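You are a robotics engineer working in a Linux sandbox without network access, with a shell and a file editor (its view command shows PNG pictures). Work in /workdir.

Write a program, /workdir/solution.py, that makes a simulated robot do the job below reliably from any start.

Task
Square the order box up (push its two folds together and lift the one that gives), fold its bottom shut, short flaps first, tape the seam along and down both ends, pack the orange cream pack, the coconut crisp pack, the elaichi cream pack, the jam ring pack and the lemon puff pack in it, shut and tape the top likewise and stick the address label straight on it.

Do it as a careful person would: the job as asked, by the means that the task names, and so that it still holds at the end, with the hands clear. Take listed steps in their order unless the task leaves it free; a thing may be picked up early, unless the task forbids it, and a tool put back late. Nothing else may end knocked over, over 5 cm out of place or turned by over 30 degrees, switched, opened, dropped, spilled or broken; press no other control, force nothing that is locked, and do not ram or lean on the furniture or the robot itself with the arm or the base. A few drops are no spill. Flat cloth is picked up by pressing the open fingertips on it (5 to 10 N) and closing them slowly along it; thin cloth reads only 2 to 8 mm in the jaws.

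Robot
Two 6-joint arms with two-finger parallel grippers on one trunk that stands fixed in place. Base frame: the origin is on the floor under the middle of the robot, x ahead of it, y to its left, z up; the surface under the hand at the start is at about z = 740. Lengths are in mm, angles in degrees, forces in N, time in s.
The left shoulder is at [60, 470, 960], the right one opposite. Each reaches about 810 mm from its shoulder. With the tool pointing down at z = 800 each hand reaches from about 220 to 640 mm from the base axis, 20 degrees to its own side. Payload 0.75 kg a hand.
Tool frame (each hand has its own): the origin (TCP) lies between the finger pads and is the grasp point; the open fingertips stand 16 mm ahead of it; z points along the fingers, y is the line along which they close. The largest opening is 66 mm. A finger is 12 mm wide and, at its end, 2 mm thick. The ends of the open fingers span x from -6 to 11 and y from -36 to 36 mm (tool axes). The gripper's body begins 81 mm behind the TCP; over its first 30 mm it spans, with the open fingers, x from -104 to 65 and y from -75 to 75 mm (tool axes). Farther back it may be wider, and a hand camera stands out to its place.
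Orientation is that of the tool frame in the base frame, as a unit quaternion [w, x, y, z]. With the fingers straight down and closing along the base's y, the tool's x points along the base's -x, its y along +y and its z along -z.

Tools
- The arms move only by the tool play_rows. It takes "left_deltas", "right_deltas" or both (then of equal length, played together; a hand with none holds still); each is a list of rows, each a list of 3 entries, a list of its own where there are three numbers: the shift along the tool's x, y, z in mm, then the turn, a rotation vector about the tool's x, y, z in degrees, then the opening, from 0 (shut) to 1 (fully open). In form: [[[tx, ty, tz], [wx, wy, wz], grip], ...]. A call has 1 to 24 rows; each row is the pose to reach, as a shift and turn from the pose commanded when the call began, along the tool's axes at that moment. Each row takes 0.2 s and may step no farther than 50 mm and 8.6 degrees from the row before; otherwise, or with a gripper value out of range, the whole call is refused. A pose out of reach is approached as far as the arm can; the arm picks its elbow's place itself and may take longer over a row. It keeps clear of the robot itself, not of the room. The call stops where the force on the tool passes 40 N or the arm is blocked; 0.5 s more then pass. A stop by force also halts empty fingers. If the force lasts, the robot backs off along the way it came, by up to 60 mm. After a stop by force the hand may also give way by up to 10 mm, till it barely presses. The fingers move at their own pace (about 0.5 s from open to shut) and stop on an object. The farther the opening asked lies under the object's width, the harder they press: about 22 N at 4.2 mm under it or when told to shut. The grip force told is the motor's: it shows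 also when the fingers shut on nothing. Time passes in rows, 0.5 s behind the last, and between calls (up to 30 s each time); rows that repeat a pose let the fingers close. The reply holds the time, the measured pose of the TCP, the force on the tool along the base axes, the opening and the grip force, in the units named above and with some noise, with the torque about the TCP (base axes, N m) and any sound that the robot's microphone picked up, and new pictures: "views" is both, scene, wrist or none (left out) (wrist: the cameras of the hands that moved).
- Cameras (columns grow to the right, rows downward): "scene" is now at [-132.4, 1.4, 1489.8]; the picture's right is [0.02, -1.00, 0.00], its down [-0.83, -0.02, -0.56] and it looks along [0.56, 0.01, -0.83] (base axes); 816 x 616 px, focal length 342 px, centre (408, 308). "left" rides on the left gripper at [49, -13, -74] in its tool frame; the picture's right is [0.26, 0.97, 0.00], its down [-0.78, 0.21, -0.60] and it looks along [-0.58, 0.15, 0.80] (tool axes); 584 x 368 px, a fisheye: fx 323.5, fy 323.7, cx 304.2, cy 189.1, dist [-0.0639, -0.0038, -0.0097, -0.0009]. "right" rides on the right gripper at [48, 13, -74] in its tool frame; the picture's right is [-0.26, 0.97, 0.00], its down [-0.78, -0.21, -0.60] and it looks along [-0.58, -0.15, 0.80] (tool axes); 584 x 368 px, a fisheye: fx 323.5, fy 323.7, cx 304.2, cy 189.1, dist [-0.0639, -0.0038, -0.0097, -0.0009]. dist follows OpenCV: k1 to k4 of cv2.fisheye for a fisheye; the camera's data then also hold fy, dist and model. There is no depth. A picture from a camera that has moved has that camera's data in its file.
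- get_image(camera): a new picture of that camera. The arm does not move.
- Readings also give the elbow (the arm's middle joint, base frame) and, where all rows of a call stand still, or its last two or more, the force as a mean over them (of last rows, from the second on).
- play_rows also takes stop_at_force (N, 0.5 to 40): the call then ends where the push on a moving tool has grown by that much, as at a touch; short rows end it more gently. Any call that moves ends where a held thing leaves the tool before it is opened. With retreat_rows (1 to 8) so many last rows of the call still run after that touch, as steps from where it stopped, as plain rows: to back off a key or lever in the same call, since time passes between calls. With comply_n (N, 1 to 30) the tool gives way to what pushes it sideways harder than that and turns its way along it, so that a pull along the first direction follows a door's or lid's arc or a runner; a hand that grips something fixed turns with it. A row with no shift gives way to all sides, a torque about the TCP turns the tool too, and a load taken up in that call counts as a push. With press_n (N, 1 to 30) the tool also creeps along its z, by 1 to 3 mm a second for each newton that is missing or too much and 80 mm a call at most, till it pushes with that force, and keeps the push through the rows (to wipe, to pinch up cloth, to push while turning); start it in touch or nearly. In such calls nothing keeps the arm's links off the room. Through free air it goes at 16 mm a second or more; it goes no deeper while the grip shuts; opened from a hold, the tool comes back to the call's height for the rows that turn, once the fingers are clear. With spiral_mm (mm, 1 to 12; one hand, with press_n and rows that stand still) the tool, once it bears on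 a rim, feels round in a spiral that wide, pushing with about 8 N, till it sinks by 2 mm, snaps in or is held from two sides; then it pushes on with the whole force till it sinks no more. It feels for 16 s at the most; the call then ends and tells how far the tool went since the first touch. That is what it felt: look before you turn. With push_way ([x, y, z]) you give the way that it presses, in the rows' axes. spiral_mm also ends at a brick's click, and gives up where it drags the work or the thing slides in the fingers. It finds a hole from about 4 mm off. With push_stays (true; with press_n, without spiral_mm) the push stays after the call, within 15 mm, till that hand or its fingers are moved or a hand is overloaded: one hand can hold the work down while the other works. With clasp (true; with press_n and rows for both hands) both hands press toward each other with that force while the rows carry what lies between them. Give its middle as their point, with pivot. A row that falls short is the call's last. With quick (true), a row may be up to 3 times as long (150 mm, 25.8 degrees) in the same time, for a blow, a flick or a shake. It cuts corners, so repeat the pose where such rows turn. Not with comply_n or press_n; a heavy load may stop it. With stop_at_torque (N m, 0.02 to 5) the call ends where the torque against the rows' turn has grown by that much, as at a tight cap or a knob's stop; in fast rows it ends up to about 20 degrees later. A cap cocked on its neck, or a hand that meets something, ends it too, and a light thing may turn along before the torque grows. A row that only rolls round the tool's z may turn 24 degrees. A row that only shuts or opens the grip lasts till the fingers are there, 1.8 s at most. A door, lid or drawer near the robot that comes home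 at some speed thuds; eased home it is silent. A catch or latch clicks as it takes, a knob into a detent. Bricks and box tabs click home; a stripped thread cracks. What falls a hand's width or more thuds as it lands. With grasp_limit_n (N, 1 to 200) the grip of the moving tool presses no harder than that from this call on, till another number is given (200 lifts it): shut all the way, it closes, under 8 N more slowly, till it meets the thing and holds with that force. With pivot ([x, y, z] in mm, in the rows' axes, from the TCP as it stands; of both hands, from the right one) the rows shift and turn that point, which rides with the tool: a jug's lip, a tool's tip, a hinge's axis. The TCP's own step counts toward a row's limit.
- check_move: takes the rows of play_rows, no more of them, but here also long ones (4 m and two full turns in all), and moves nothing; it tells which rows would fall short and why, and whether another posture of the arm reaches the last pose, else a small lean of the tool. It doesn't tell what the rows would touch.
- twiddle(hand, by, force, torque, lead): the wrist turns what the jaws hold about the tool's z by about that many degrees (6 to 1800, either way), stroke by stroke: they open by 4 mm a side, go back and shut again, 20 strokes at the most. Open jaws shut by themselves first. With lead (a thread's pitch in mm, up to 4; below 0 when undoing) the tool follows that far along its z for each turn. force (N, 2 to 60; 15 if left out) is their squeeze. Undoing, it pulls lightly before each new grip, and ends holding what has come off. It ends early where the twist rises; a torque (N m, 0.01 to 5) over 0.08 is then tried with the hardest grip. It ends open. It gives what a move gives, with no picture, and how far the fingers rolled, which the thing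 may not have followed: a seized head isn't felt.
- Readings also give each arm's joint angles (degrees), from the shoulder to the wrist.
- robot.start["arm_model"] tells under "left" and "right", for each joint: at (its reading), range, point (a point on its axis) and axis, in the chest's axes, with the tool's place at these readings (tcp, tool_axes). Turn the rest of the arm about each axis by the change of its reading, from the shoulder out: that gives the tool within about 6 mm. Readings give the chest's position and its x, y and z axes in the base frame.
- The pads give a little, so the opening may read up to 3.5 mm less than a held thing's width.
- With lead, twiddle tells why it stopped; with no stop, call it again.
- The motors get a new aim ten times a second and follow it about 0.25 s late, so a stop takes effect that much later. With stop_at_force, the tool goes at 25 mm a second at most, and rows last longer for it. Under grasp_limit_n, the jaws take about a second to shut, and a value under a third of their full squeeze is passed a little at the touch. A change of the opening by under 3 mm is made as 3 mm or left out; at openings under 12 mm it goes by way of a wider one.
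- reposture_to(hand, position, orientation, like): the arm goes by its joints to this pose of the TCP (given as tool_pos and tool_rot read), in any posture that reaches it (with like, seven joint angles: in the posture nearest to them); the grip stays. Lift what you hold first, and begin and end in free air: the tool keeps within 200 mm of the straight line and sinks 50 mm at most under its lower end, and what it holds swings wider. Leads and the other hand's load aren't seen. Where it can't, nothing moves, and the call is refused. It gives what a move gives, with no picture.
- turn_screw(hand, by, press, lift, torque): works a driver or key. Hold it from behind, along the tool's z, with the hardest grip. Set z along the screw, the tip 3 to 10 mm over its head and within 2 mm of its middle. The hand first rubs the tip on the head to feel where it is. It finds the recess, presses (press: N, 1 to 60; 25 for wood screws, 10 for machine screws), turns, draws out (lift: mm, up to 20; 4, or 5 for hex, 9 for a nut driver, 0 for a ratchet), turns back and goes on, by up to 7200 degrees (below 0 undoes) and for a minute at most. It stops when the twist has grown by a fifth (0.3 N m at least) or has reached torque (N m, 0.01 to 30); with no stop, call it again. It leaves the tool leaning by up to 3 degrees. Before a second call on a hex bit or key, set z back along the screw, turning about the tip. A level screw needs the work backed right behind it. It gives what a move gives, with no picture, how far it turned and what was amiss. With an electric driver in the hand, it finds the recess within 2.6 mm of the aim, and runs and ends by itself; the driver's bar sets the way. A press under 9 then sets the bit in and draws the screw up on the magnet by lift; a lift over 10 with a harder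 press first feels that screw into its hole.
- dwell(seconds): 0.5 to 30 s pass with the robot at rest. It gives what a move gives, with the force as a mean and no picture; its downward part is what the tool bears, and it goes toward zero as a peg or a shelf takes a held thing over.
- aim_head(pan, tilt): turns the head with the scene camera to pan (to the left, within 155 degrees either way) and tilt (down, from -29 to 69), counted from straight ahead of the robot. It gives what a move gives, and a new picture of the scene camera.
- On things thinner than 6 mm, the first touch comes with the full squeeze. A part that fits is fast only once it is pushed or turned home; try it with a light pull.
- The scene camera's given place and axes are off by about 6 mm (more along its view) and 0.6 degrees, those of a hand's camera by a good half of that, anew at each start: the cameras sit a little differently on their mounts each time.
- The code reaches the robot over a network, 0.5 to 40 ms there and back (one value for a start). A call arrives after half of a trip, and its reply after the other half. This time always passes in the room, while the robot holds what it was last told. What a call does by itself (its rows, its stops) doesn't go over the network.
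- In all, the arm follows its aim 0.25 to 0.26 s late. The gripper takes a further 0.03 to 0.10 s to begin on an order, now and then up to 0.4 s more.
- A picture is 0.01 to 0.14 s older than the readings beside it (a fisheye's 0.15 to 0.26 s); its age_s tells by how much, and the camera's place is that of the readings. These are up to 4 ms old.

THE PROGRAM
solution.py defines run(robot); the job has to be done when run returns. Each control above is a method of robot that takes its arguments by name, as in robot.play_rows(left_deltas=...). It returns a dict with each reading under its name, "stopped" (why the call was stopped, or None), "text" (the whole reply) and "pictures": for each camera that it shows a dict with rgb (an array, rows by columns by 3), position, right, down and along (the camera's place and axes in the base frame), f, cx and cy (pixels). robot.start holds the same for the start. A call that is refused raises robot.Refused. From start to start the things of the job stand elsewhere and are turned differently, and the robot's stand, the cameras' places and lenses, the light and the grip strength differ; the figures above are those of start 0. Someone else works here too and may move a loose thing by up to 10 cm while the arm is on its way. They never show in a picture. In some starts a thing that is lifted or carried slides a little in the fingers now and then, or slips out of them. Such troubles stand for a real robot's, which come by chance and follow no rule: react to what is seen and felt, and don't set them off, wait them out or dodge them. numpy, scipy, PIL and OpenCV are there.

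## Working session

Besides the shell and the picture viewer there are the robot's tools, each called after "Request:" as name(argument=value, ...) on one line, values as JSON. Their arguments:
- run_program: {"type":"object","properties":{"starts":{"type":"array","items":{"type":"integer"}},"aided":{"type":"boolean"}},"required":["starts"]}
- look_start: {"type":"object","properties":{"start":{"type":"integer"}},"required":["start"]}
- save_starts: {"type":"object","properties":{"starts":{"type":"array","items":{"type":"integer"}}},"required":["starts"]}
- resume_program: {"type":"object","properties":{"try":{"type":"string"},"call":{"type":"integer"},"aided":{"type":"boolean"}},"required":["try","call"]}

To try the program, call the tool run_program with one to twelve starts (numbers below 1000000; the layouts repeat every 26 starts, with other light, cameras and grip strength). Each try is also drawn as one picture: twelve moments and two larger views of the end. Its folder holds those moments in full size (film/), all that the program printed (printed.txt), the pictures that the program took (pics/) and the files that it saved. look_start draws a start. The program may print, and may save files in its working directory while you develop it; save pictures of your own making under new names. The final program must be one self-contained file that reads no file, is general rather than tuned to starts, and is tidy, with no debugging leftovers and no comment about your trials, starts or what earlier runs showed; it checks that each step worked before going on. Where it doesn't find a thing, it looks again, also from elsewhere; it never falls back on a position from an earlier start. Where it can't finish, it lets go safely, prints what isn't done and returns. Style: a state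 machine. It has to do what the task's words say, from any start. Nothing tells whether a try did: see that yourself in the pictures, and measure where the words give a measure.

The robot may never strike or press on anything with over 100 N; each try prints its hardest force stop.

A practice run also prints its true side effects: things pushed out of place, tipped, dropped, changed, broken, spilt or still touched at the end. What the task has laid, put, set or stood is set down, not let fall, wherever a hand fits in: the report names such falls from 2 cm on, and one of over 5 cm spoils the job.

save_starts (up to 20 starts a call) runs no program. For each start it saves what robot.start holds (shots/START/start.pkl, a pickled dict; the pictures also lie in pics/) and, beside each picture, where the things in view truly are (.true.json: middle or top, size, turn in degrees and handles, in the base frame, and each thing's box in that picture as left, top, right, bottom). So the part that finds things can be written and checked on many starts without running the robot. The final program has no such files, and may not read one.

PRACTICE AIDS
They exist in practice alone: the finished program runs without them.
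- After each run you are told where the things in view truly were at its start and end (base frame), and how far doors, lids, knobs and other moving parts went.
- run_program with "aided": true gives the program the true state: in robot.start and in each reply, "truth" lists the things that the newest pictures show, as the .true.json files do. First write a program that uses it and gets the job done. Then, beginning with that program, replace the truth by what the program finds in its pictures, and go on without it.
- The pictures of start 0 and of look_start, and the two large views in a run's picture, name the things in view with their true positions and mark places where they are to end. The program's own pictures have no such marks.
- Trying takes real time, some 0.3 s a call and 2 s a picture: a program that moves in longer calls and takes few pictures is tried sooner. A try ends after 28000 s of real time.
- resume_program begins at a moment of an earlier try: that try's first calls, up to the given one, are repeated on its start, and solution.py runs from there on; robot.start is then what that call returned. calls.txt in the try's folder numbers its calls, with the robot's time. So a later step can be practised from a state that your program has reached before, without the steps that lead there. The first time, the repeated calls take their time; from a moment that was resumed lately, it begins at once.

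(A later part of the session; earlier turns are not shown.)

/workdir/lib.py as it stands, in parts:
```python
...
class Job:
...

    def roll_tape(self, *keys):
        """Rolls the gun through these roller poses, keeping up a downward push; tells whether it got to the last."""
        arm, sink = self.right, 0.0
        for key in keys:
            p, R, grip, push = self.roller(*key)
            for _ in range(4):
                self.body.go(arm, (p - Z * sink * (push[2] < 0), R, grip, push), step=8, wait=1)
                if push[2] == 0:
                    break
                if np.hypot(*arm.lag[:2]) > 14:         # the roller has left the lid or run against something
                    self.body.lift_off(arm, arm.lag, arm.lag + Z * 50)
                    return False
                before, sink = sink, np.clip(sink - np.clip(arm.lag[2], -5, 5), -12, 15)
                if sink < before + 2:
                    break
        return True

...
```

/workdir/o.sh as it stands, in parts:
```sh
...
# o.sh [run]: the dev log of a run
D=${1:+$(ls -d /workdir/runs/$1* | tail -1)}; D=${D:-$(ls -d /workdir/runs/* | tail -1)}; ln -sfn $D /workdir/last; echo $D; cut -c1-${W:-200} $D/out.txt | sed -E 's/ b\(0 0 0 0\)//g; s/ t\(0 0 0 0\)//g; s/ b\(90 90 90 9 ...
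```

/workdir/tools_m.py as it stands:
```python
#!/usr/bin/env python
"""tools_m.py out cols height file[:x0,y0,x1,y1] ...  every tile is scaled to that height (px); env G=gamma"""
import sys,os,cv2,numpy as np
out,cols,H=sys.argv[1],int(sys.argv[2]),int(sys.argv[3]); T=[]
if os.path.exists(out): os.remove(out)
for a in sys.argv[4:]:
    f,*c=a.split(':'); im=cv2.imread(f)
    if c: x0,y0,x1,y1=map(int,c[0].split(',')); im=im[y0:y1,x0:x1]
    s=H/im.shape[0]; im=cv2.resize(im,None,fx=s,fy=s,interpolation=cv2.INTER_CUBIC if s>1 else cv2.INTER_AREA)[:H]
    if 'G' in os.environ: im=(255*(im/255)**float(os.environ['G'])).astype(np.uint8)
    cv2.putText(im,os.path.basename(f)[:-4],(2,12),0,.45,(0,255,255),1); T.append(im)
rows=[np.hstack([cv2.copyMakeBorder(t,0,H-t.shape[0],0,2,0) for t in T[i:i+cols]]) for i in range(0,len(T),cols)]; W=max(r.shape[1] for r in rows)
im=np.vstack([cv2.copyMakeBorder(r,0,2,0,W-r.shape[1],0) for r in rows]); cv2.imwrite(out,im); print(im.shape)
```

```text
truly, parts that move: order box front bottom flap turns from 90 (shut) to 0 (open) degrees: 0 at the start, 0 to 90.3 on the way, 90 at the end; order box back bottom flap turns from 90 (shut) to 0 (open) degrees: 0 at the start, 0 to 90.3 on the way, 90 at the end; order box left bottom flap turns from 90 (shut) to 0 (open) degrees: 0 at the start, -4.6 to 145.2 on the way, 89.7 at the end; order box back wall turns from 90 (shut) to 0 (open) degrees: 178 at the start, 45 to 178 on the way, 88.1 at the end; order box left wall turns from 90 (shut) to 0 (open) degrees: 2 at the start, 2 to 135 on the way, 91.9 at the end; order box front top flap turns from 90 (shut) to 0 (open) degrees: 0 at the start, -0.9 to 1.1 on the way, 0 at the end; order box back top flap turns from 90 (shut) to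 0 (open) degrees: 0 at the start, -1.3 to 2 on the way, 1.3 at the end; order box left top flap turns from 90 (shut) to 0 (open) degrees: 0 at the start, 0 to 0 on the way, -0 at the end
pack: the orange cream pack is not in the box
pack: the orange cream pack is not in the box
pack: the orange cream pack is not in the box
pack: the orange cream pack is not in the jaws
pack: the orange cream pack is not in the box
pack: the orange cream pack is not in the jaws
pack: the orange cream pack is not in the box
pack: the orange cream pack is not in the jaws
Not done: pack the orange cream pack, pack the coconut crisp pack, pack the elaichi cream pack, pack the jam ring pack, pack the lemon puff pack, shut and tape its top, stick the label on, put the tape gun back

start 11: the program ran to its end; ended at 1100 s after 757 calls; force stops 0; side effects: none; picture: runs/093_start11/film.png
truly, at the start (base frame, mm): order box middle [409.0, 113.0, 742.0], turned -100.0 degrees; orange cream pack middle [309.0, 359.0, 766.0], turned -85.0 degrees; order box inside top [363.0, 121.0, 833.0], turned -100.0 degrees; coconut crisp pack middle [372.0, 369.0, 766.0], turned -88.0 degrees; elaichi cream pack middle [437.0, 367.0, 766.0], turned -84.0 degrees; jam ring pack middle [500.0, 377.0, 766.0], turned -87.0 degrees; lemon puff pack middle [564.0, 375.0, 766.0], turned -85.0 degrees; address label middle [637.0, -190.0, 815.0], turned -90.0 degrees; order box back bottom flap middle [280.0, -46.0, 752.0], turned to 0.0 degrees (shut 90.0, open 0.0); order box back wall middle [377.0, -64.0, 752.0], turned to 178.0 degrees (shut 90.0, open 0.0); order box front bottom flap middle [312.0, 131.0, 742.0], turned to 0.0 degrees (shut 90.0, open 0.0); order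 box left bottom flap middle [323.0, 169.0, 749.0], turned to 0.0 degrees (shut 90.0, open 0.0); order box left wall middle [416.0, 153.0, 749.0], turned to 2.0 degrees (shut 90.0, open 0.0); order box back top flap middle [474.0, -82.0, 752.0], turned to 0.0 degrees (shut 90.0, open 0.0); order box front top flap middle [506.0, 95.0, 742.0], turned to 0.0 degrees (shut 90.0, open 0.0); order box left top flap middle [509.0, 136.0, 749.0], turned to 0.0 degrees (shut 90.0, open 0.0)
truly, at the end (base frame, mm): order box middle [474.0, 37.0, 795.0], turned -89.0 degrees; orange cream pack middle [396.0, -11.0, 769.0], turned 1.0 degrees; order box inside top [382.0, 35.0, 748.0], turned -89.0 degrees; coconut crisp pack middle [372.0, 375.0, 766.0], turned -88.0 degrees; elaichi cream pack middle [437.0, 370.0, 766.0], turned -85.0 degrees; jam ring pack middle [500.0, 378.0, 766.0], turned -88.0 degrees; lemon puff pack middle [564.0, 376.0, 766.0], turned -86.0 degrees; address label middle [637.0, -190.0, 815.0], turned -90.0 degrees; order tray middle [436.0, 371.0, 746.0], turned -87.0 degrees; order box left top flap middle [379.0, 170.0, 890.0], turned to 0.0 degrees (shut 90.0, open 0.0)
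truly, parts that move: order box back bottom flap turns from 90 (shut) to 0 (open) degrees: 0 at the start, 0 to 90.3 on the way, 90 at the end; order box back wall turns from 90 (shut) to 0 (open) degrees: 178 at the start, 45 to 178 on the way, 88 at the end; order box front bottom flap turns from 90 (shut) to 0 (open) degrees: 0 at the start, 0 to 90.3 on the way, 90 at the end; order box left bottom flap turns from 90 (shut) to 0 (open) degrees: 0 at the start, -4.6 to 145.3 on the way, 89.7 at the end; order box left wall turns from 90 (shut) to 0 (open) degrees: 2 at the start, 2 to 135 on the way, 92 at the end; order box back top flap turns from 90 (shut) to 0 (open) degrees: 0 at the start, -0.6 to 1.1 on the way, 1.1 at the end; order box front top flap turns from 90 (shut) to 0 (open) degrees: 0 at the start, -0.5 to 1.8 on the way, 0.5 at the end; order box left top flap turns from 90 (shut) to 0 (open) degrees: 0 at the start, 0 to 0 on the way, 0 at the end
pack: the orange cream pack is not in the box
pack: the orange cream pack is not in the box
pack: the orange cream pack is not in the box
pack: the orange cream pack is not in the jaws
pack: the orange cream pack is not in the box
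pack: the orange cream pack is not in the jaws
pack: the orange cream pack is not in the jaws
pack: the orange cream pack is not in the box
Not done: pack the orange cream pack, pack the coconut crisp pack, pack the elaichi cream pack, pack the jam ring pack, pack the lemon puff pack, shut and tape its top, stick the label on, put the tape gun back

start 12: the program ran to its end; ended at 1380 s after 948 calls; force stops 0; side effects: none; picture: runs/093_start12/film.png
truly, at the start (base frame, mm): order box middle [468.0, 142.0, 742.0], turned -97.0 degrees; orange cream pack middle [358.0, 393.0, 766.0], turned -87.0 degrees; order box inside top [421.0, 148.0, 833.0], turned -97.0 degrees; coconut crisp pack middle [422.0, 400.0, 766.0], turned -90.0 degrees; elaichi cream pack middle [486.0, 396.0, 766.0], turned -86.0 degrees; jam ring pack middle [550.0, 404.0, 766.0], turned -89.0 degrees; lemon puff pack middle [614.0, 400.0, 766.0], turned -87.0 degrees; address label middle [687.0, -190.0, 815.0], turned -90.0 degrees; order box back bottom flap middle [348.0, -24.0, 752.0], turned to 0.0 degrees (shut 90.0, open 0.0); order box back wall middle [446.0, -36.0, 752.0], turned to 178.0 degrees (shut 90.0, open 0.0); order box front bottom flap middle [370.0, 155.0, 742.0], turned to 0.0 degrees (shut 90.0, open 0.0); order box left bottom flap middle [379.0, 194.0, 749.0], turned to 0.0 degrees (shut 90.0, open 0.0); order box back top flap middle [544.0, -49.0, 752.0], turned to 0.0 degrees (shut 90.0, open 0.0); order box left wall middle [473.0, 182.0, 749.0], turned to 2.0 degrees (shut 90.0, open 0.0); order box front top flap middle [566.0, 130.0, 742.0], turned to 0.0 degrees (shut 90.0, open 0.0); order box left top flap middle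 [567.0, 170.0, 749.0], turned to 0.0 degrees (shut 90.0, open 0.0)
truly, at the end (base frame, mm): order box middle [475.0, 38.0, 795.0], turned -88.0 degrees; orange cream pack middle [393.0, -11.0, 769.0], turned 2.0 degrees; order box inside top [383.0, 36.0, 748.0], turned -88.0 degrees; coconut crisp pack middle [422.0, 400.0, 766.0], turned -90.0 degrees; elaichi cream pack middle [486.0, 396.0, 766.0], turned -86.0 degrees; jam ring pack middle [550.0, 404.0, 766.0], turned -89.0 degrees; lemon puff pack middle [614.0, 400.0, 766.0], turned -87.0 degrees; address label middle [687.0, -190.0, 815.0], turned -90.0 degrees; order box left top flap middle [379.0, 171.0, 890.0], turned to 0.0 degrees (shut 90.0, open 0.0); order tray middle [486.0, 399.0, 746.0], turned -88.0 degrees
truly, parts that move: order box back bottom flap turns from 90 (shut) to 0 (open) degrees: 0 at the start, 0 to 90.3 on the way, 89.9 at the end; order box back wall turns from 90 (shut) to 0 (open) degrees: 178 at the start, 45 to 178 on the way, 88.1 at the end; order box front bottom flap turns from 90 (shut) to 0 (open) degrees: 0 at the start, 0 to 90.3 on the way, 89.9 at the end; order box left bottom flap turns from 90 (shut) to 0 (open) degrees: 0 at the start, -5 to 145.2 on the way, 89.7 at the end; order box back top flap turns from 90 (shut) to 0 (open) degrees: 0 at the start, -0.8 to 1.6 on the way, 1.3 at the end; order box left wall turns from 90 (shut) to 0 (open) degrees: 2 at the start, 2 to 135 on the way, 91.9 at the end; order box front top flap turns from 90 (shut) to 0 (open) degrees: 0 at the start, -0.9 to 1.6 on the way, -0.6 at the end; order box left top flap turns from 90 (shut) to 0 (open) degrees: 0 at the start, 0 to 0 on the way, 0 at the end
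Tape is missing: down last end
Tape is missing: down last end
pack: the orange cream pack is not in the box
pack: the orange cream pack is not in the box
pack: the orange cream pack is not in the jaws
pack: the orange cream pack is not in the box
pack: the orange cream pack is not in the jaws
pack: stopped in row 3 (left hand): the held thing left the tool; the commanded pose is now the measured one
pack: the orange cream pack is not in the jaws
pack: the orange cream pack is not in the box
Not done: pack the orange cream pack, pack the coconut crisp pack, pack the elaichi cream pack, pack the jam ring pack, pack the lemon puff pack, shut and tape its top, stick the label on, put the tape gun back

start 32: the program ran to its end; ended at 478 s after 427 calls; force stops 0; side effects: none; picture: runs/093_start32/film.png
truly, at the start (base frame, mm): order box middle [422.0, 193.0, 742.0], turned -88.0 degrees; orange cream pack middle [325.0, 427.0, 766.0], turned -84.0 degrees; order box inside top [375.0, 192.0, 833.0], turned -88.0 degrees; coconut crisp pack middle [388.0, 439.0, 766.0], turned -87.0 degrees; elaichi cream pack middle [452.0, 438.0, 766.0], turned -83.0 degrees; jam ring pack middle [515.0, 450.0, 766.0], turned -86.0 degrees; lemon puff pack middle [580.0, 450.0, 766.0], turned -84.0 degrees; address label middle [637.0, -140.0, 815.0], turned -90.0 degrees; order box back bottom flap middle [328.0, 10.0, 752.0], turned to 0.0 degrees (shut 90.0, open 0.0); order box back wall middle [427.0, 13.0, 752.0], turned to 178.0 degrees (shut 90.0, open 0.0); order box front bottom flap middle [323.0, 190.0, 742.0], turned to 0.0 degrees (shut 90.0, open 0.0); order tray middle [452.0, 441.0, 746.0], turned -85.0 degrees; order box left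 bottom flap middle [326.0, 231.0, 749.0], turned to 0.0 degrees (shut 90.0, open 0.0); order box left wall middle [421.0, 233.0, 749.0], turned to 2.0 degrees (shut 90.0, open 0.0); order box back top flap middle [526.0, 16.0, 752.0], turned to 0.0 degrees (shut 90.0, open 0.0); order box left top flap middle [516.0, 236.0, 749.0], turned to 0.0 degrees (shut 90.0, open 0.0)
truly, at the end (base frame, mm): order box middle [422.0, 193.0, 742.0], turned -88.0 degrees; orange cream pack middle [325.0, 427.0, 766.0], turned -84.0 degrees; order box inside top [375.0, 192.0, 833.0], turned -88.0 degrees; coconut crisp pack middle [388.0, 439.0, 766.0], turned -87.0 degrees; elaichi cream pack middle [452.0, 438.0, 766.0], turned -83.0 degrees; jam ring pack middle [515.0, 450.0, 766.0], turned -86.0 degrees; lemon puff pack middle [580.0, 450.0, 766.0], turned -84.0 degrees; address label middle [637.0, -140.0, 815.0], turned -90.0 degrees; order tray middle [452.0, 441.0, 746.0], turned -85.0 degrees
truly, parts that move: order box back bottom flap turns from 90 (shut) to 0 (open) degrees: 0 at the start, 0 to 0 on the way, 0 at the end; order box back wall turns from 90 (shut) to 0 (open) degrees: 178 at the start, 178 to 178 on the way, 178 at the end; order box front bottom flap turns from 90 (shut) to 0 (open) degrees: 0 at the start, 0 to 0 on the way, 0 at the end; order box left bottom flap turns from 90 (shut) to 0 (open) degrees: 0 at the start, 0 to 0 on the way, 0 at the end; order box left wall turns from 90 (shut) to 0 (open) degrees: 2 at the start, 2 to 2 on the way, 2 at the end; order box back top flap turns from 90 (shut) to 0 (open) degrees: 0 at the start, 0 to 0 on the way, 0 at the end; order box left top flap turns from 90 (shut) to 0 (open) degrees: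 0 at the start, 0 to 0 on the way, 0 at the end; order box front top flap turns from 90 (shut) to 0 (open) degrees: 0 at the start, 0 to 0 on the way, 0 at the end

start 34: the program ran to its end; ended at 786 s after 671 calls; force stops 0; side effects: none; picture: runs/093_start34/film.png
truly, at the start (base frame, mm): order box middle [454.0, 101.0, 742.0], turned -86.0 degrees; orange cream pack middle [377.0, 357.0, 766.0], turned -81.0 degrees; order box inside top [407.0, 98.0, 833.0], turned -86.0 degrees; coconut crisp pack middle [440.0, 371.0, 766.0], turned -84.0 degrees; elaichi cream pack middle [504.0, 374.0, 766.0], turned -80.0 degrees; jam ring pack middle [567.0, 388.0, 766.0], turned -83.0 degrees; lemon puff pack middle [631.0, 391.0, 766.0], turned -81.0 degrees; address label middle [680.0, -188.0, 815.0], turned -90.0 degrees; order box front bottom flap middle [356.0, 94.0, 742.0], turned to 0.0 degrees (shut 90.0, open 0.0); order box back bottom flap middle [367.0, -85.0, 752.0], turned to 0.0 degrees (shut 90.0, open 0.0); order box left bottom flap middle [357.0, 134.0, 749.0], turned to 0.0 degrees (shut 90.0, open 0.0); order box back wall middle [466.0, -79.0, 752.0], turned to 178.0 degrees (shut 90.0, open 0.0); order box left wall middle [452.0, 141.0, 749.0], turned to 2.0 degrees (shut 90.0, open 0.0); order tray middle [504.0, 377.0, 746.0], turned -82.0 degrees; order box front top flap middle [553.0, 107.0, 742.0], turned to 0.0 degrees (shut 90.0, open 0.0); order box left top flap middle [546.0, 147.0, 749.0], turned to 0.0 degrees (shut 90.0, open 0.0)
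truly, at the end (base frame, mm): orange cream pack middle [377.0, 357.0, 766.0], turned -81.0 degrees; order box inside top [408.0, 94.0, 833.0], turned -86.0 degrees; coconut crisp pack middle [440.0, 371.0, 766.0], turned -84.0 degrees; elaichi cream pack middle [504.0, 374.0, 766.0], turned -80.0 degrees; jam ring pack middle [567.0, 388.0, 766.0], turned -83.0 degrees; lemon puff pack middle [631.0, 391.0, 766.0], turned -81.0 degrees; address label middle [680.0, -188.0, 815.0], turned -90.0 degrees
truly, parts that move: order box front bottom flap turns from 90 (shut) to 0 (open) degrees: 0 at the start, 0 to 0 on the way, -0 at the end; order box back bottom flap turns from 90 (shut) to 0 (open) degrees: 0 at the start, 0 to 0.3 on the way, 0.3 at the end; order box left bottom flap turns from 90 (shut) to 0 (open) degrees: 0 at the start, 0 to 0 on the way, 0 at the end; order box back wall turns from 90 (shut) to 0 (open) degrees: 178 at the start, 178 to 178 on the way, 178 at the end; order box left wall turns from 90 (shut) to 0 (open) degrees: 2 at the start, 2 to 2 on the way, 2 at the end; order box front top flap turns from 90 (shut) to 0 (open) degrees: 0 at the start, 0 to 0 on the way, -0 at the end; order box left top flap turns from 90 (shut) to 0 (open) degrees: 0 at the start, 0 to 0 on the way, 0 at the end; order box back top flap turns from 90 (shut) to 0 (open) degrees: 0 at the start, 0 to 0.4 on the way, 0.4 at the end
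park_gun: the right arm was stopped on its way
park_gun: the right arm was stopped on its way

start 35: the program ran to its end; ended at 362 s after 279 calls; force stops 0; side effects: none; picture: runs/093_start35/film.png
truly, at the start (base frame, mm): order box middle [463.0, 106.0, 742.0], turned -86.0 degrees; orange cream pack middle [348.0, 369.0, 766.0], turned -89.0 degrees; order box inside top [416.0, 103.0, 833.0], turned -86.0 degrees; coconut crisp pack middle [412.0, 375.0, 766.0], turned -92.0 degrees; elaichi cream pack middle [476.0, 370.0, 766.0], turned -88.0 degrees; jam ring pack middle [540.0, 376.0, 766.0], turned -91.0 degrees; lemon puff pack middle [604.0, 370.0, 766.0], turned -89.0 degrees; address label middle [698.0, -192.0, 815.0], turned -89.0 degrees; order box back bottom flap middle [377.0, -80.0, 752.0], turned to 0.0 degrees (shut 90.0, open 0.0); order box back wall middle [475.0, -73.0, 752.0], turned to 178.0 degrees (shut 90.0, open 0.0); order box front bottom flap middle [364.0, 100.0, 742.0], turned to 0.0 degrees (shut 90.0, open 0.0); order box left bottom flap middle [365.0, 140.0, 749.0], turned to 0.0 degrees (shut 90.0, open 0.0); order box left wall middle [460.0, 146.0, 749.0], turned to 2.0 degrees (shut 90.0, open 0.0); order box back top flap middle [574.0, -66.0, 752.0], turned to 0.0 degrees (shut 90.0, open 0.0); order tray middle [476.0, 373.0, 746.0], turned -90.0 degrees; order box front top flap middle [561.0, 113.0, 742.0], turned to 0.0 degrees (shut 90.0, open 0.0)
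truly, at the end (base frame, mm): order box middle [463.0, 107.0, 746.0], turned -86.0 degrees; orange cream pack middle [348.0, 369.0, 766.0], turned -89.0 degrees; order box inside top [416.0, 100.0, 838.0], turned -86.0 degrees; coconut crisp pack middle [412.0, 375.0, 766.0], turned -92.0 degrees; elaichi cream pack middle [476.0, 370.0, 766.0], turned -88.0 degrees; jam ring pack middle [540.0, 376.0, 766.0], turned -91.0 degrees; lemon puff pack middle [604.0, 370.0, 766.0], turned -89.0 degrees; address label middle [698.0, -192.0, 815.0], turned -89.0 degrees; order tray middle [476.0, 373.0, 746.0], turned -90.0 degrees
truly, parts that move: order box back bottom flap turns from 90 (shut) to 0 (open) degrees: 0 at the start, 0 to 0.1 on the way, 0.1 at the end; order box back wall turns from 90 (shut) to 0 (open) degrees: 178 at the start, 178 to 178 on the way, 178 at the end; order box front bottom flap turns from 90 (shut) to 0 (open) degrees: 0 at the start, 0 to 0 on the way, 0 at the end; order box left bottom flap turns from 90 (shut) to 0 (open) degrees: 0 at the start, 0 to 0 on the way, 0 at the end; order box left wall turns from 90 (shut) to 0 (open) degrees: 2 at the start, 2 to 2 on the way, 2 at the end; order box back top flap turns from 90 (shut) to 0 (open) degrees: 0 at the start, 0 to 0.3 on the way, 0.3 at the end; order box front top flap turns from 90 (shut) to 0 (open) degrees: 0 at the start, 0 to 0 on the way, 0 at the end; order box left top flap turns from 90 (shut) to 0 (open) degrees: 0 at the start, 0 to 0.1 on the way, 0.1 at the end
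```

```bash
cd /workdir; grep -E "pack_in_box" runs/093_start*/out.txt | head -12; for s in 7 2 10; do f=$(grep -m1 pack_in_box runs/093_start$s/out.txt | awk '{print $1}'); echo runs/093_start$s/p/${f}_left.png; done > tmp/l.txt; ./tools_m.py tmp/m.png 3 330 $(cat tmp/l.txt)
```

```text
runs/093_start0/out.txt:    709 pack_in_box orange cream pack None T(391 -9 769) yaw2.0 tilt0
runs/093_start0/out.txt:    724 pack_in_box orange cream pack (395 -8 789) 2 T(391 -9 769) yaw2.0 tilt0
runs/093_start0/out.txt:    756 pack_in_box orange cream pack (399 -11 789) 3 T(392 -13 769) yaw2.0 tilt0
runs/093_start0/out.txt:    790 pack_in_box orange cream pack (396 -10 789) 2 T(393 -12 769) yaw2.0 tilt0
runs/093_start0/out.txt:    819 pack_in_box orange cream pack None T(393 -11 769) yaw0.0 tilt0
runs/093_start0/out.txt:    834 pack_in_box orange cream pack (395 -9 789) 1 T(393 -11 769) yaw0.0 tilt0
runs/093_start0/out.txt:    863 pack_in_box orange cream pack None T(395 -11 769) yaw0.0 tilt0
runs/093_start0/out.txt:    878 pack_in_box orange cream pack (396 -10 789) 1 T(395 -11 769) yaw0.0 tilt0
runs/093_start0/out.txt:    907 pack_in_box orange cream pack None T(396 -11 769) yaw0.0 tilt0
runs/093_start0/out.txt:    922 pack_in_box orange cream pack (400 -10 789) 0 T(396 -11 769) yaw0.0 tilt0
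runs/093_start0/out.txt:    951 pack_in_box orange cream pack None T(397 -9 769) yaw0.0 tilt0
runs/093_start10/out.txt:    462 pack_in_box orange cream pack None T(387 -11 769) yaw1.0 tilt0
(332, 1578, 3)
```

View /workdir/tmp/m.png

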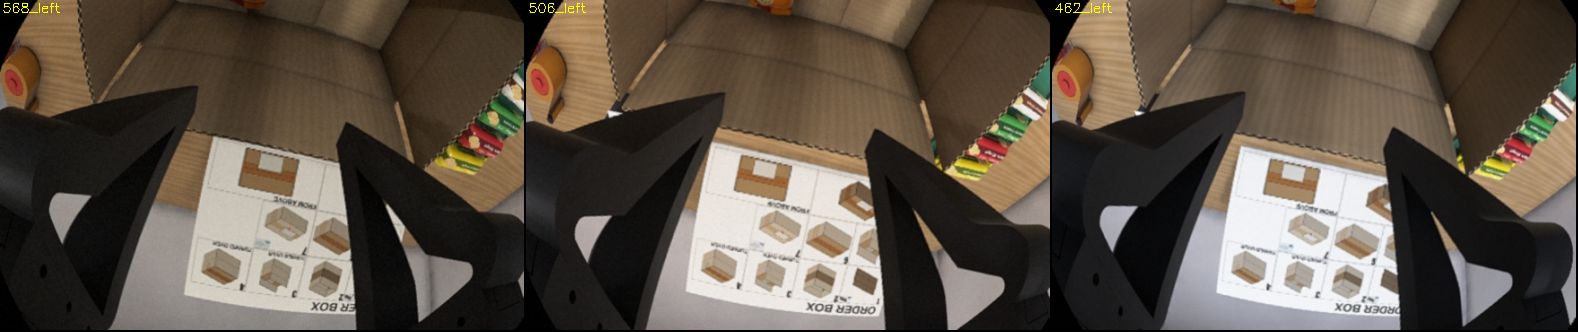

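```bash
cd /workdir && for s in 32 34 35; do echo "--- $s"; sed -n '/== cycle 0/,$p' runs/093_start$s/out.txt | grep -vE " fit |== cycle" | cut -c1-170; done
```

```text
--- 32
    113 find_gun (580 -468 768) 24 T?
  !! 128 the right arm was stopped on its way travel:643/swing:333
    134 find_gun (548 -420 768) 23 T?
  !! DROP 157 0.69 (587 -304 1089)
  !! 157 dropped 
    164 find_gun None T?
    171 fallen gun (681 -485 769) h (756 -543 762) yaw153 tilt175 T(681 -488 767) h(756 -546 761) yaw142 tilt176
    pinch ('(-65 -18 2)', np.float64(-1.0), np.float64(-36.0), np.float64(-15.0), '(-5 56 63 -4 22 31)')
  !! 179 the tape gun is not in the jaws take_gun:1562/fetch_gun:1609/move_gun:1675
    188 find_gun None T?
    195 fallen gun (690 -478 768) h (773 -522 761) yaw162 tilt177 T(690 -479 767) h(774 -524 761) yaw152 tilt176
    pinch ('(-65 -18 2)', np.float64(-1.0), np.float64(-36.0), np.float64(-15.0), '(-5 60 56 10 26 10)')
    220 find_gun None T(434 -455 767) h(528 -440 761) yaw-171 tilt176
    227 fallen gun (434 -457 768) h (528 -444 761) yaw-162 tilt177 T(434 -455 767) h(528 -440 761) yaw-171 tilt176
    pinch ('(-125 -18 2)', np.float64(-1.0), np.float64(0.0), np.float64(0.0), '(4 44 80 0 56 -14)')
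    262 find_gun (440 -466 768) 20 T(438 -469 769) h(356 -517 769) yaw30 tilt0
REFUSED reposture_to it found no way there; nothing moved (-12 13 0 122 -66 14 38)
  !! DROP 290 0.94 (586 -262 1165)
  !! 290 dropped 
    297 find_gun None T?
    305 fallen gun (653 -262 792) h (742 -292 778) yaw156 tilt53 T(655 -267 792) h(743 -299 777) yaw160 tilt51
    pinch ('(-100 -18 2)', np.float64(-1.0), np.float64(-24.0), np.float64(-45.0), '(9 62 54 48 25 6)')
    330 find_gun (449 -486 768) -160 T(452 -483 769) h(535 -437 769) yaw-151 tilt0
    336 fallen gun (452 -487 769) h (535 -441 771) yaw-162 tilt0 T(452 -483 769) h(535 -437 769) yaw-151 tilt0
    pinch ('(-125 -18 2)', np.float64(-1.0), np.float64(-12.0), np.float64(0.0), '(3 38 91 5 40 -19)')
    372 find_gun (446 -468 768) 20 T(444 -471 769) h(361 -518 769) yaw30 tilt0
REFUSED reposture_to it found no way there; nothing moved (-12 13 0 121 -66 14 39)
  !! 392 the right arm was stopped on its way travel:643/swing:333
    398 find_gun (531 -511 768) 32 T(529 -512 769) h(454 -571 769) yaw38 tilt0
END 425
--- 34
    170 find_gun (584 -467 768) 22 T?
  !! DROP 193 0.87 (588 -272 1144)
  !! 193 dropped 
    200 find_gun (587 -244 768) 147 T?
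    234 fallen gun (583 -243 769) h (670 -280 771) yaw146 tilt0 T(585 -244 773) h(672 -284 768) yaw155 tilt5
    pinch ('(-125 -18 2)', np.float64(-1.0), np.float64(-24.0), np.float64(-15.0), '(18 59 52 -14 44 63)')
    259 find_gun (451 -487 768) -161 T(452 -485 769) h(535 -438 769) yaw-150 tilt0
    265 fallen gun (451 -485 769) h (533 -439 771) yaw-161 tilt0 T(452 -485 769) h(535 -438 769) yaw-150 tilt0
    pinch ('(-125 -18 2)', np.float64(-1.0), np.float64(-12.0), np.float64(0.0), '(4 37 91 5 40 -19)')
    301 find_gun (450 -467 768) 19 T(447 -473 769) h(365 -520 769) yaw30 tilt0
REFUSED reposture_to it found no way there; nothing moved (-8 14 0 120 -74 15 46)
  !! DROP 329 0.96 (586 -258 1172)
  !! 329 dropped 
    336 find_gun None T?
    344 fallen gun (712 -538 768) h (806 -529 761) yaw-164 tilt177 T(712 -540 767) h(807 -530 761) yaw-174 tilt176
    pinch None
    369 find_gun None T(509 -529 767) h(587 -583 761) yaw145 tilt176
    376 fallen gun (508 -527 768) h (586 -581 761) yaw156 tilt177 T(509 -529 767) h(587 -583 761) yaw145 tilt176
    pinch ('(-100 -18 2)', np.float64(-1.0), np.float64(-24.0), np.float64(0.0), '(-10 40 92 -14 26 26)')
    411 find_gun (448 -464 768) 21 T(445 -469 769) h(363 -518 769) yaw31 tilt0
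REFUSED reposture_to it found no way there; nothing moved (-8 14 0 120 -75 14 46)
  !! DROP 440 0.31 (566 -381 992)
  !! 440 dropped 
    447 find_gun (643 -343 768) -150 T?
    455 fallen gun (644 -345 769) h (718 -286 771) yaw-153 tilt0 T(645 -344 769) h(721 -287 769) yaw-143 tilt0
    pinch ('(-65 -18 2)', np.float64(-1.0), np.float64(-24.0), np.float64(0.0), '(13 60 48 8 49 -18)')
    480 find_gun (458 -488 768) -162 T(458 -486 769) h(541 -439 769) yaw-150 tilt0
    487 fallen gun (457 -487 769) h (539 -438 771) yaw-160 tilt0 T(458 -486 769) h(541 -439 769) yaw-150 tilt0
    pinch ('(-125 -18 2)', np.float64(-1.0), np.float64(-12.0), np.float64(0.0), '(3 38 89 5 41 -20)')
    523 find_gun (452 -467 768) 20 T(449 -472 769) h(367 -520 769) yaw30 tilt0
REFUSED reposture_to it found no way there; nothing moved (-8 14 0 120 -75 14 46)
  !! DROP 551 0.51 (581 -341 1041)
  !! 551 dropped 
    558 find_gun None T?
    566 fallen gun (773 -344 768) h (849 -288 761) yaw-133 tilt177 T(773 -344 767) h(848 -285 761) yaw-142 tilt176
    pinch None
    589 find_gun None T(521 -472 767) h(614 -449 761) yaw-166 tilt176
    596 fallen gun (521 -471 768) h (612 -449 761) yaw-156 tilt177 T(521 -472 767) h(614 -449 761) yaw-166 tilt176
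    pinch ('(-100 -18 2)', np.float64(-1.0), np.float64(-24.0), np.float64(0.0), '(-1 43 86 20 31 -40)')
    631 find_gun (448 -463 768) 21 T(445 -469 769) h(364 -518 769) yaw31 tilt0
REFUSED reposture_to it found no way there; nothing moved (-13 13 0 130 -62 -1 31)
REFUSED reposture_to it found no way there; nothing moved (-12 18 0 119 -14 15 -17)
END 666
--- 35
    113 find_gun (584 -467 768) 22 T?
  !! DROP 136 0.51 (581 -339 1041)
  !! 136 dropped 
    143 find_gun (584 -205 768) -136 T?
    151 fallen gun (831 -19 889) h (878 -52 965) yaw162 tilt121 T(577 -198 776) h(627 -117 785) yaw-122 tilt7
    pinch None
  !! 152 the right arm has no posture for [ 791.  -20. 1000.] take_gun:1562/fetch_gun:1610/pull_gun:1641/reach:668/posture_for:662
    160 find_gun (584 -205 768) -136 T?
    168 fallen gun (859 -20 892) h (902 -57 968) yaw156 tilt119 T(577 -198 776) h(627 -117 785) yaw-122 tilt7
    pinch None
  !! 169 the right arm has no posture for [ 821.  -20. 1003.] take_gun:1562/fetch_gun:1610/pull_gun:1641/reach:668/posture_for:662
    177 find_gun (584 -205 768) -136 T?
    185 fallen gun (749 -31 819) h (722 -121 813) yaw72 tilt90 T(577 -198 776) h(627 -117 785) yaw-122 tilt7
    pinch None
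  !! 187 the right arm has no posture for [737. -13. 955.] take_gun:1562/fetch_gun:1610/pull_gun:1641/reach:668/posture_for:662
    195 find_gun (584 -206 768) -136 T?
    203 fallen gun (851 -19 890) h (897 -56 964) yaw157 tilt122 T(577 -198 776) h(627 -117 785) yaw-122 tilt7
    pinch None
  !! 204 the right arm has no posture for [ 811.  -18. 1002.] take_gun:1562/fetch_gun:1610/pull_gun:1641/reach:668/posture_for:662
    212 find_gun (584 -205 768) -136 T?
    220 fallen gun (749 -31 819) h (722 -121 813) yaw72 tilt90 T(577 -198 776) h(627 -117 785) yaw-122 tilt7
    pinch None
  !! 222 the right arm has no posture for [737. -13. 955.] take_gun:1562/fetch_gun:1610/pull_gun:1641/reach:668/posture_for:662
    230 find_gun (584 -206 768) -136 T?
    238 fallen gun (831 -19 889) h (878 -52 965) yaw162 tilt121 T(577 -198 776) h(627 -117 785) yaw-122 tilt7
    pinch None
  !! 239 the right arm has no posture for [ 791.  -20. 1000.] take_gun:1562/fetch_gun:1610/pull_gun:1641/reach:668/posture_for:662
    247 find_gun (583 -206 768) -136 T?
    255 fallen gun (831 -19 889) h (878 -52 965) yaw162 tilt121 T(577 -198 776) h(627 -117 785) yaw-122 tilt7
    pinch None
  !! 256 the right arm has no posture for [ 791.  -20. 1000.] take_gun:1562/fetch_gun:1610/pull_gun:1641/reach:668/posture_for:662
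    264 find_gun (584 -205 768) -136 T?
    272 fallen gun (859 -20 892) h (902 -57 968) yaw156 tilt119 T(577 -198 776) h(627 -117 785) yaw-122 tilt7
    pinch None
  !! 273 the right arm has no posture for [ 821.  -20. 1003.] take_gun:1562/fetch_gun:1610/pull_gun:1641/reach:668/posture_for:662
END 279
```

```bash
cd /workdir && for s in 0 4 5 7 12 10 11 2; do echo "--- $s"; grep -E "roll_tape \((166|148|172|176) |Tape is|DROP" runs/093_start$s/out.txt | sed -E 's/ lag\([^)]*\)//g; s/ F\([^)]*\)//g; s/ R\([^)]*\)//; s/roll_tape //; s/ o2[0-9]//' | cut -c1-150; done
```

```text
--- 0
    384 (172 28 60) True rips 6  push(-1 -2 1) TR(171 4 29) box(386 -109 144)
    386 (148 -5 68 -8) True rips 1  push(4 -6 -1) TR(151 14 -13) box(386 -109 144)
  !! 431 Tape is missing: down last end
    486 (172 28 60) True rips 1 SNAP push(-1 -2 1) TR(181 -1 25) box(387 -108 144)
    488 (148 5 68 -8) True rips 1  push(3 -5 0) TR(145 -4 3) box(387 -108 144)
  !! 534 Tape is missing: down last end
    589 (172 28 60) True rips 1 SNAP push(-1 -2 2) TR(180 0 24) box(387 -107 144)
    591 (148 -5 68 -8) True rips 1  push(3 -6 0) TR(149 -5 -10) box(387 -107 144)
--- 4
    373 (172 28 60) True rips 5  push(-1 -2 1) TR(177 -4 35) box(381 -116 142)
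    375 (148 -5 68 -8) True rips 0  push(3 -6 0) TR(145 -9 2) box(381 -116 142)
  !! 410 Tape is missing: down last end
    622 (172 28 60) True rips 1 SNAP push(-1 -2 1) TR(183 1 30) box(382 -115 142)
    624 (148 -5 68 -8) True rips 1  push(3 -5 0) TR(146 -4 2) box(383 -116 143)
--- 5
    688 (172 28 60) True rips 6  push(-1 -2 2) TR(163 -4 26) box(368 -109 141)
    690 (148 5 68 -8) True rips 0  push(-1 -3 2) TR(138 -9 5) box(392 -128 142)
    692 (172 22 62) True rips 0  push(0 0 3) TR(198 4 10) box(392 -128 142)
    694 (148 -7 68 -8) True rips 0  push(-1 -3 2) TR(142 -7 -7) box(397 -131 141)
    696 (172 22 62) True rips 0  push(0 0 3) TR(202 3 11) box(397 -131 141)
    698 (148 -19 68 -8) True rips 0  push(-1 -2 3) TR(143 -7 -20) box(397 -131 141)
    700 (172 22 62) True rips 0  push(0 0 3) TR(203 5 9) box(397 -132 141)
    702 (148 -31 68 -8) True rips 0  push(-2 -3 3) TR(143 -8 -33) box(397 -132 141)
    704 (172 22 62) True rips 0  push(0 0 3) TR(202 2 10) box(397 -132 141)
    708 (172 28 60) True rips 0 SNAP push(0 -3 1) TR(204 1 21) box(397 -132 141)
    710 (148 -5 68 -10) True rips 0  push(0 -2 2) TR(143 -8 -5) box(400 -134 142)
    712 (172 22 62) True rips 0  push(0 0 3) TR(208 4 9) box(400 -135 141)
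    714 (148 -17 68 -10) True rips 1  push(0 -2 2) TR(144 -10 -18) box(402 -136 141)
    716 (172 22 62) True rips 1  push(0 0 3) TR(211 1 8) box(402 -136 141)
    718 (148 -29 68 -10) True rips 1  push(-1 -2 2) TR(143 -10 -29) box(402 -136 141)
    720 (172 22 62) True rips 1  push(0 0 3) TR(211 2 7) box(402 -136 141)
    722 (148 -41 68 -10) True rips 1  push(-1 -2 2) TR(144 -9 -42) box(402 -136 142)
    724 (172 22 62) True rips 1  push(0 0 3) TR(210 2 9) box(402 -136 142)
  !! 769 Tape is missing: down last end
--- 7
    340 (172 28 60) True rips 6  push(-1 -2 1) TR(171 -5 29) box(380 -112 141)
    342 (148 -5 68 -8) True rips 1  push(5 -7 0) TR(145 -8 3) box(380 -112 141)
  !! 387 Tape is missing: down last end
    443 (172 28 60) True rips 1 SNAP push(-1 -2 1) TR(178 -4 25) box(380 -111 141)
    445 (148 5 68 -8) True rips 1  push(-2 -3 1) TR(116 -11 12) box(380 -111 141)
    447 (172 22 62) True rips 1  push(0 0 3) TR(181 0 13) box(380 -111 141)
    449 (148 -7 68 -8) True rips 2  push(3 -7 1) TR(149 -6 -11) box(380 -111 141)
--- 12
    340 (172 28 60) True rips 7  push(-1 -2 2) TR(174 -11 32) box(390 -112 144)
    342 (148 -5 68 -8) True rips 1  push(5 -6 0) TR(144 -12 4) box(390 -111 144)
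  !! 390 Tape is missing: down last end
    444 (172 28 60) True rips 1 SNAP push(-1 -2 1) TR(179 4 29) box(391 -109 144)
    446 (148 5 68 -8) True rips 0  push(-2 -3 2) TR(119 -3 11) box(391 -109 144)
    448 (172 22 62) True rips 0  push(0 1 3) TR(181 9 17) box(391 -109 144)
    450 (148 -7 68 -8) True rips 1  push(3 -5 0) TR(150 1 -12) box(391 -109 144)
  !! 495 Tape is missing: down last end
    549 (172 28 60) True rips 1 SNAP push(-1 -2 1) TR(180 0 28) box(391 -109 144)
    551 (148 -5 68 -8) True rips 1  push(3 -6 1) TR(150 0 -11) box(391 -109 144)
--- 10
    338 (172 28 60) True rips 6  push(-1 -2 1) TR(168 0 32) box(383 -113 145)
    340 (148 -5 68 -8) True rips 1  push(-2 -2 1) TR(109 -7 12) box(383 -113 145)
    342 (172 22 62) True rips 1  push(0 0 3) TR(170 2 21) box(383 -113 145)
    344 (148 -17 68 -8) True rips 2  push(6 -8 1) TR(150 -1 -17) box(383 -112 145)
--- 11
    344 (172 28 60) True rips 6  push(-1 -2 1) TR(177 -11 24) box(384 -110 144)
    346 (148 -5 68 -8) True rips 1  push(4 -6 0) TR(149 -12 -11) box(384 -110 144)
--- 2
    384 (172 28 60) True rips 6  push(-1 -3 1) TR(183 -1 15) box(387 -110 143)
    386 (148 -5 68 -8) True rips 1  push(3 -5 1) TR(151 -4 -28) box(387 -110 143)
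```

```bash
cd /workdir && cat tmp/le.py | head -30; cat tmp/lastend.py | head -40
```

```text
import sys,re
for d in sys.argv[1:]:
  out=open(d+'/out.txt').read().splitlines(); calls={int(l.split()[0]):l for l in open(d+'/calls.log') if l.split()[0].isdigit()}
  for i,l in enumerate(out):
    m=re.match(r'\s+(\d+) roll_tape \(17\d, 2\d, 60\)',l)
    if m:
        n=int(m[1]); row=[]
        for k in range(n-4,n+6):
            c=calls.get(k,''); t=re.search(r'TR\((-?\d+) (-?\d+) (-?\d+)\)',c)
            h=re.search(r"'heard': '([^']*)'",c)
            row.append((f'{t[1]},{t[3]}' if t else '?')+(''.join(w.strip()[0].upper() for w in h[1].split(',')) if h else '')+('|' if k==n-1 else ''))
        res=next((x for x in out[i:] if '!!' in x or ('==' in x and 'check_tape' not in x)),'')
        print(d[5:],n,' '.join(row),' ->',re.sub(r'.*(missing: |== \d+ )','',res)[:28])
import sys; sys.path.insert(0,'/workdir')
from tap import *
import glob,re
ims=[];names=[]
for run in sys.argv[1:]:
    out=open(f'runs/{run}/out.txt').read().splitlines()
    for i,l in enumerate(out):
        if l.startswith('==') and 'check_tape' in l:
            m=next((re.match(r'\s+(\d+) see_box \[(\S+) (\S+) yaw(\S+) r(\d+)',x) for x in out[i+1:i+4] if 'see_box' in x),None)
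            if not m: continue
            v=loadview(f'runs/{run}/p/{int(m[1]):03d}_scene'); b=replace(v.box,x=float(m[2]),y=float(m[3]),yaw=float(m[4]))
            b=replace(b,**{b.end:SHUT}); al,ac=b.level_axes
            wall=ortho(v,b.lid+134*al,ac,-Z,(-50,50),(0,90),2,0); top=ortho(v,b.lid,ac,al,(-50,50),(60,134),2,0)
            im=np.vstack([top,wall]); 
            for z in range(0,90,25): im[148+2*z,:8]=(0,255,255)
            ims.append(im); names.append(run[8:]+':'+m[1])
sheet(ims,8,300,names=names)
```

```bash
cd /workdir && python tmp/le.py runs/093_start{0,4,7,12,10,11,2}; python tmp/lastend.py 093_start{0,4,7,12,10,11,2} 2>&1 | tail -3
```

```text
(no output)
```

View /workdir/tmp/m.png

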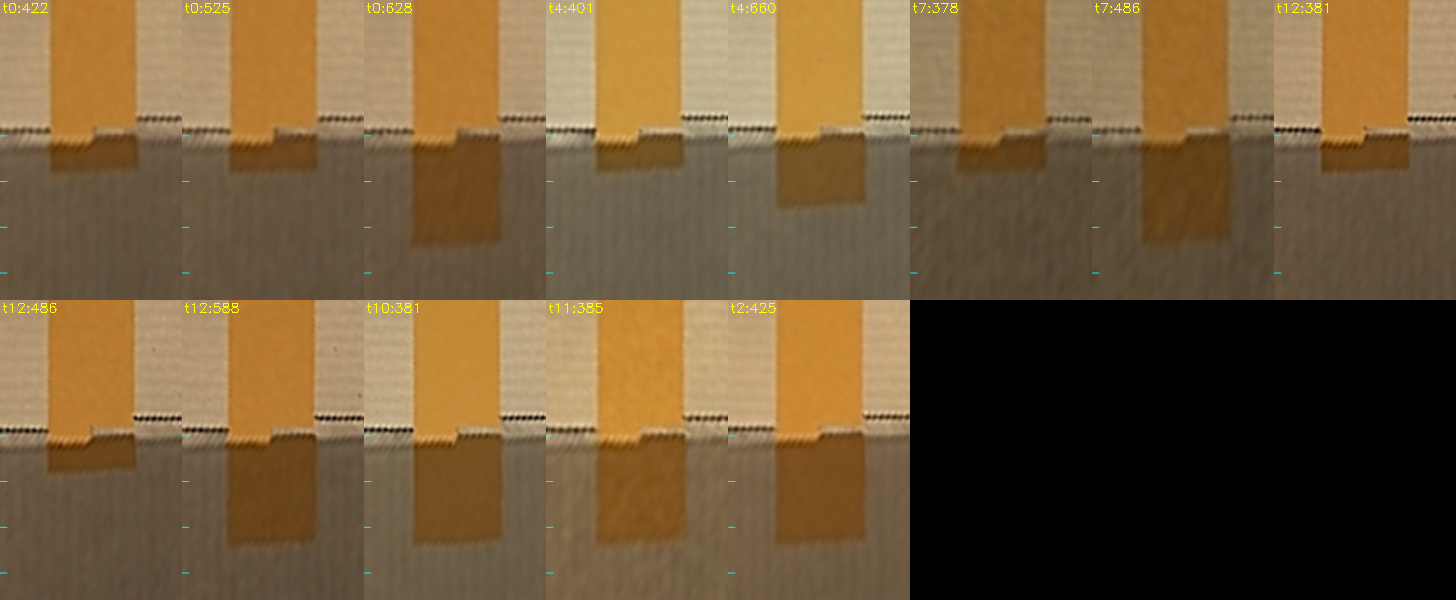

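```bash
cd /workdir && for p in "0 384" "0 486" "0 589" "4 373" "4 622" "7 340" "7 443" "12 340" "12 444" "12 549" "10 338" "11 344" "2 384"; do set -- $p; echo "-- $p"; awk -v a=$(( $2 + 1 )) -v b=$(( $2 + 9 )) '$1>=a && $1<=b' runs/093_start$1/calls.log | grep -v " swing " | sed -E 's/^([0-9]+) [^ ]* R\([^)]*\)//; s/ F\([^)]*\)//; s/ o2[0-9]//; s/box\(.*//; s/\{.heard.: //; s/\}//; s/ lag\([^)]*\)//; s/ +/ /g' | tr '\n' ';' | cut -c1-420; echo; done
```

```text
-- 0 384
 push(-1 -2 2) TR(164 5 -4) ; push(4 -6 -1) 'rip' TR(151 14 -13) ; push(7 -8 -6) TR(150 14 -15) ; push(0 1 3) TR(187 21 -52) ; push(1 1 2) TR(191 23 -9) ; push(1 0 2) TR(221 23 23) ; push(0 1 2) 'snap' TR(219 22 65) ;392 check_tape:2078/release_flaps:2018/lift_off:399 L(374 4 1006) push(-2 2 3) o7 TR(219 22 65) ;

-- 0 486
 push(-1 -2 2) TR(175 -2 -1) ; push(3 -5 0) 'rip' TR(145 -4 3) ; push(6 -8 -8) TR(145 -3 2) ; push(0 1 3) TR(204 9 -64) ; push(0 0 2) TR(207 11 -21) ; push(0 -1 3) 'snap' TR(241 9 12) ; push(0 0 3) TR(241 11 55) ;494 check_tape:2078/release_flaps:2018/lift_off:399 L(374 6 1009) push(0 -1 0) o6 TR(240 9 56) ;

-- 0 589
 push(-1 -1 2) TR(172 -2 -10) ; push(3 -6 0) 'rip' TR(149 -5 -10) ; push(1 -5 1) 'rip' TR(152 4 -63) ; push(0 0 3) TR(210 15 -69) ; push(1 0 2) TR(214 17 -27) ; push(0 0 3) 'snap' TR(247 16 8) ; push(1 1 2) TR(247 16 52) ;597 check_tape:2078/release_flaps:2018/lift_off:399 L(375 6 1009) push(-1 1 0) o7 TR(246 15 54) ;

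-- 4 373
 push(-1 -3 2) TR(170 -6 1) ; push(3 -6 0) TR(145 -9 2) ; push(6 -6 -8) TR(144 -9 4) ; push(0 0 3) 'rip' TR(185 3 -41) ; push(0 0 2) TR(190 2 1) ; push(0 0 2) TR(221 2 29) ; push(0 -1 3) 'snap' TR(221 1 70) ;381 check_tape:2078/release_flaps:2018/lift_off:399 L(372 8 1007) push(0 -1 1) o7 TR(221 2 70) ;

-- 4 622
 push(-1 -1 1) TR(172 1 -4) ; push(3 -5 0) 'rip' TR(146 -4 2) ; push(7 -5 -9) TR(145 -5 3) ; push(0 0 3) 'rip' TR(190 6 -44) ; push(0 1 3) TR(194 10 -1) ; push(0 0 3) 'snap' TR(223 10 27) ; push(0 0 3) TR(223 9 69) ;630 check_tape:2078/release_flaps:2018/lift_off:399 L(373 7 1027) push(-1 -1 -11) o7 TR(224 8 70) ;

-- 7 340
 push(-1 -1 2) TR(163 -3 -5) ; push(5 -7 0) 'rip' TR(145 -8 3) ; push(7 -9 -9) TR(145 -10 3) ; push(0 0 3) TR(180 5 -46) ; push(0 0 3) TR(185 5 -8) ; push(0 0 2) TR(215 4 24) ; push(0 -1 2) 'snap' TR(214 4 66) ;348 check_tape:2078/release_flaps:2018/lift_off:399 L(376 4 1007) push(-1 1 1) o7 TR(215 2 65) ;

-- 7 443
 push(-1 -2 2) TR(171 -2 1) ; push(-2 -3 1) 'rip' TR(116 -11 12) ; push(0 2 3) TR(153 1 10) ; push(0 0 3) TR(181 0 13) ; push(-1 -1 2) TR(172 -2 -12) ; push(3 -7 1) 'rip' TR(149 -6 -11) ; push(4 -7 -1) 'rip' TR(151 -4 -40) ; push(0 -1 3) TR(192 4 -54) ; push(0 0 3) TR(196 6 -13) ;

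-- 12 340
 push(-1 -1 2) TR(165 -9 -1) ; push(5 -6 0) 'rip' TR(144 -12 4) ; push(7 -7 -8) TR(144 -10 3) ; push(0 0 3) TR(197 0 -60) ; push(1 1 2) TR(201 2 -18) ; push(0 -1 2) TR(234 0 14) ; push(0 0 2) 'snap' TR(234 0 56) ;348 check_tape:2078/release_flaps:2018/lift_off:399 L(374 2 1009) push(-1 1 0) o7 TR(234 1 56) ;

-- 12 444
 push(-1 -1 2) TR(171 6 4) ; push(-2 -3 2) TR(119 -3 11) ; push(0 1 3) TR(153 9 15) ; push(0 1 3) TR(181 9 17) ; push(-1 -1 2) TR(171 5 -10) ; push(3 -5 0) 'rip' TR(150 1 -12) ; push(6 -7 -6) TR(149 4 -13) ; push(0 0 3) TR(194 14 -54) ; push(1 1 2) TR(200 16 -14) ;

-- 12 549
 push(-1 -1 2) TR(172 1 -7) ; push(3 -6 1) 'rip' TR(150 0 -11) ; push(1 -6 1) 'rip' TR(152 3 -59) ; push(0 0 3) TR(204 13 -65) ; push(1 1 2) TR(210 13 -22) ; push(0 0 2) 'snap' TR(242 15 12) ; push(0 0 2) TR(242 14 55) ;557 check_tape:2078/release_flaps:2018/lift_off:399 L(373 3 1008) push(-1 1 1) o6 TR(243 13 56) ;

-- 10 338
 push(-1 -2 2) TR(162 -1 0) ; push(-2 -2 1) 'rip' TR(109 -7 12) ; push(0 1 2) TR(144 3 23) ; push(0 0 3) TR(170 2 21) ; push(-2 -3 2) TR(162 -2 -14) ; push(6 -8 1) 'rip' TR(150 -1 -17) ; push(6 -8 -1) 'rip' TR(151 2 -38) ; push(0 0 3) 'rip' TR(180 11 -48) ; push(0 0 3) TR(183 12 -7) ;

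-- 11 344
 push(-1 -2 2) TR(169 -9 -10) ; push(4 -6 0) 'rip' TR(149 -12 -11) ; push(2 -6 1) 'rip' TR(151 -9 -60) ; push(0 0 2) TR(202 0 -65) ; push(0 0 2) TR(207 0 -24) ; push(0 0 2) 'snap' TR(240 -1 10) ; push(0 -1 2) TR(242 0 52) ;352 check_tape:2078/release_flaps:2018/lift_off:399 L(371 7 1008) push(-1 1 1) o7 TR(241 -1 53) ;

-- 2 384
 push(-1 -1 2) TR(173 0 -23) ; push(3 -5 1) 'rip' TR(151 -4 -28) ; push(3 -5 1) 'rip' TR(152 -2 -64) ; push(0 0 3) TR(203 7 -73) ; push(0 0 3) TR(207 7 -31) ; push(0 -1 2) 'snap' TR(240 6 4) ; push(0 -1 2) TR(241 6 45) ;392 check_tape:2078/release_flaps:2018/lift_off:399 L(373 3 1008) push(-1 0 0) o7 TR(241 6 47) ;
```

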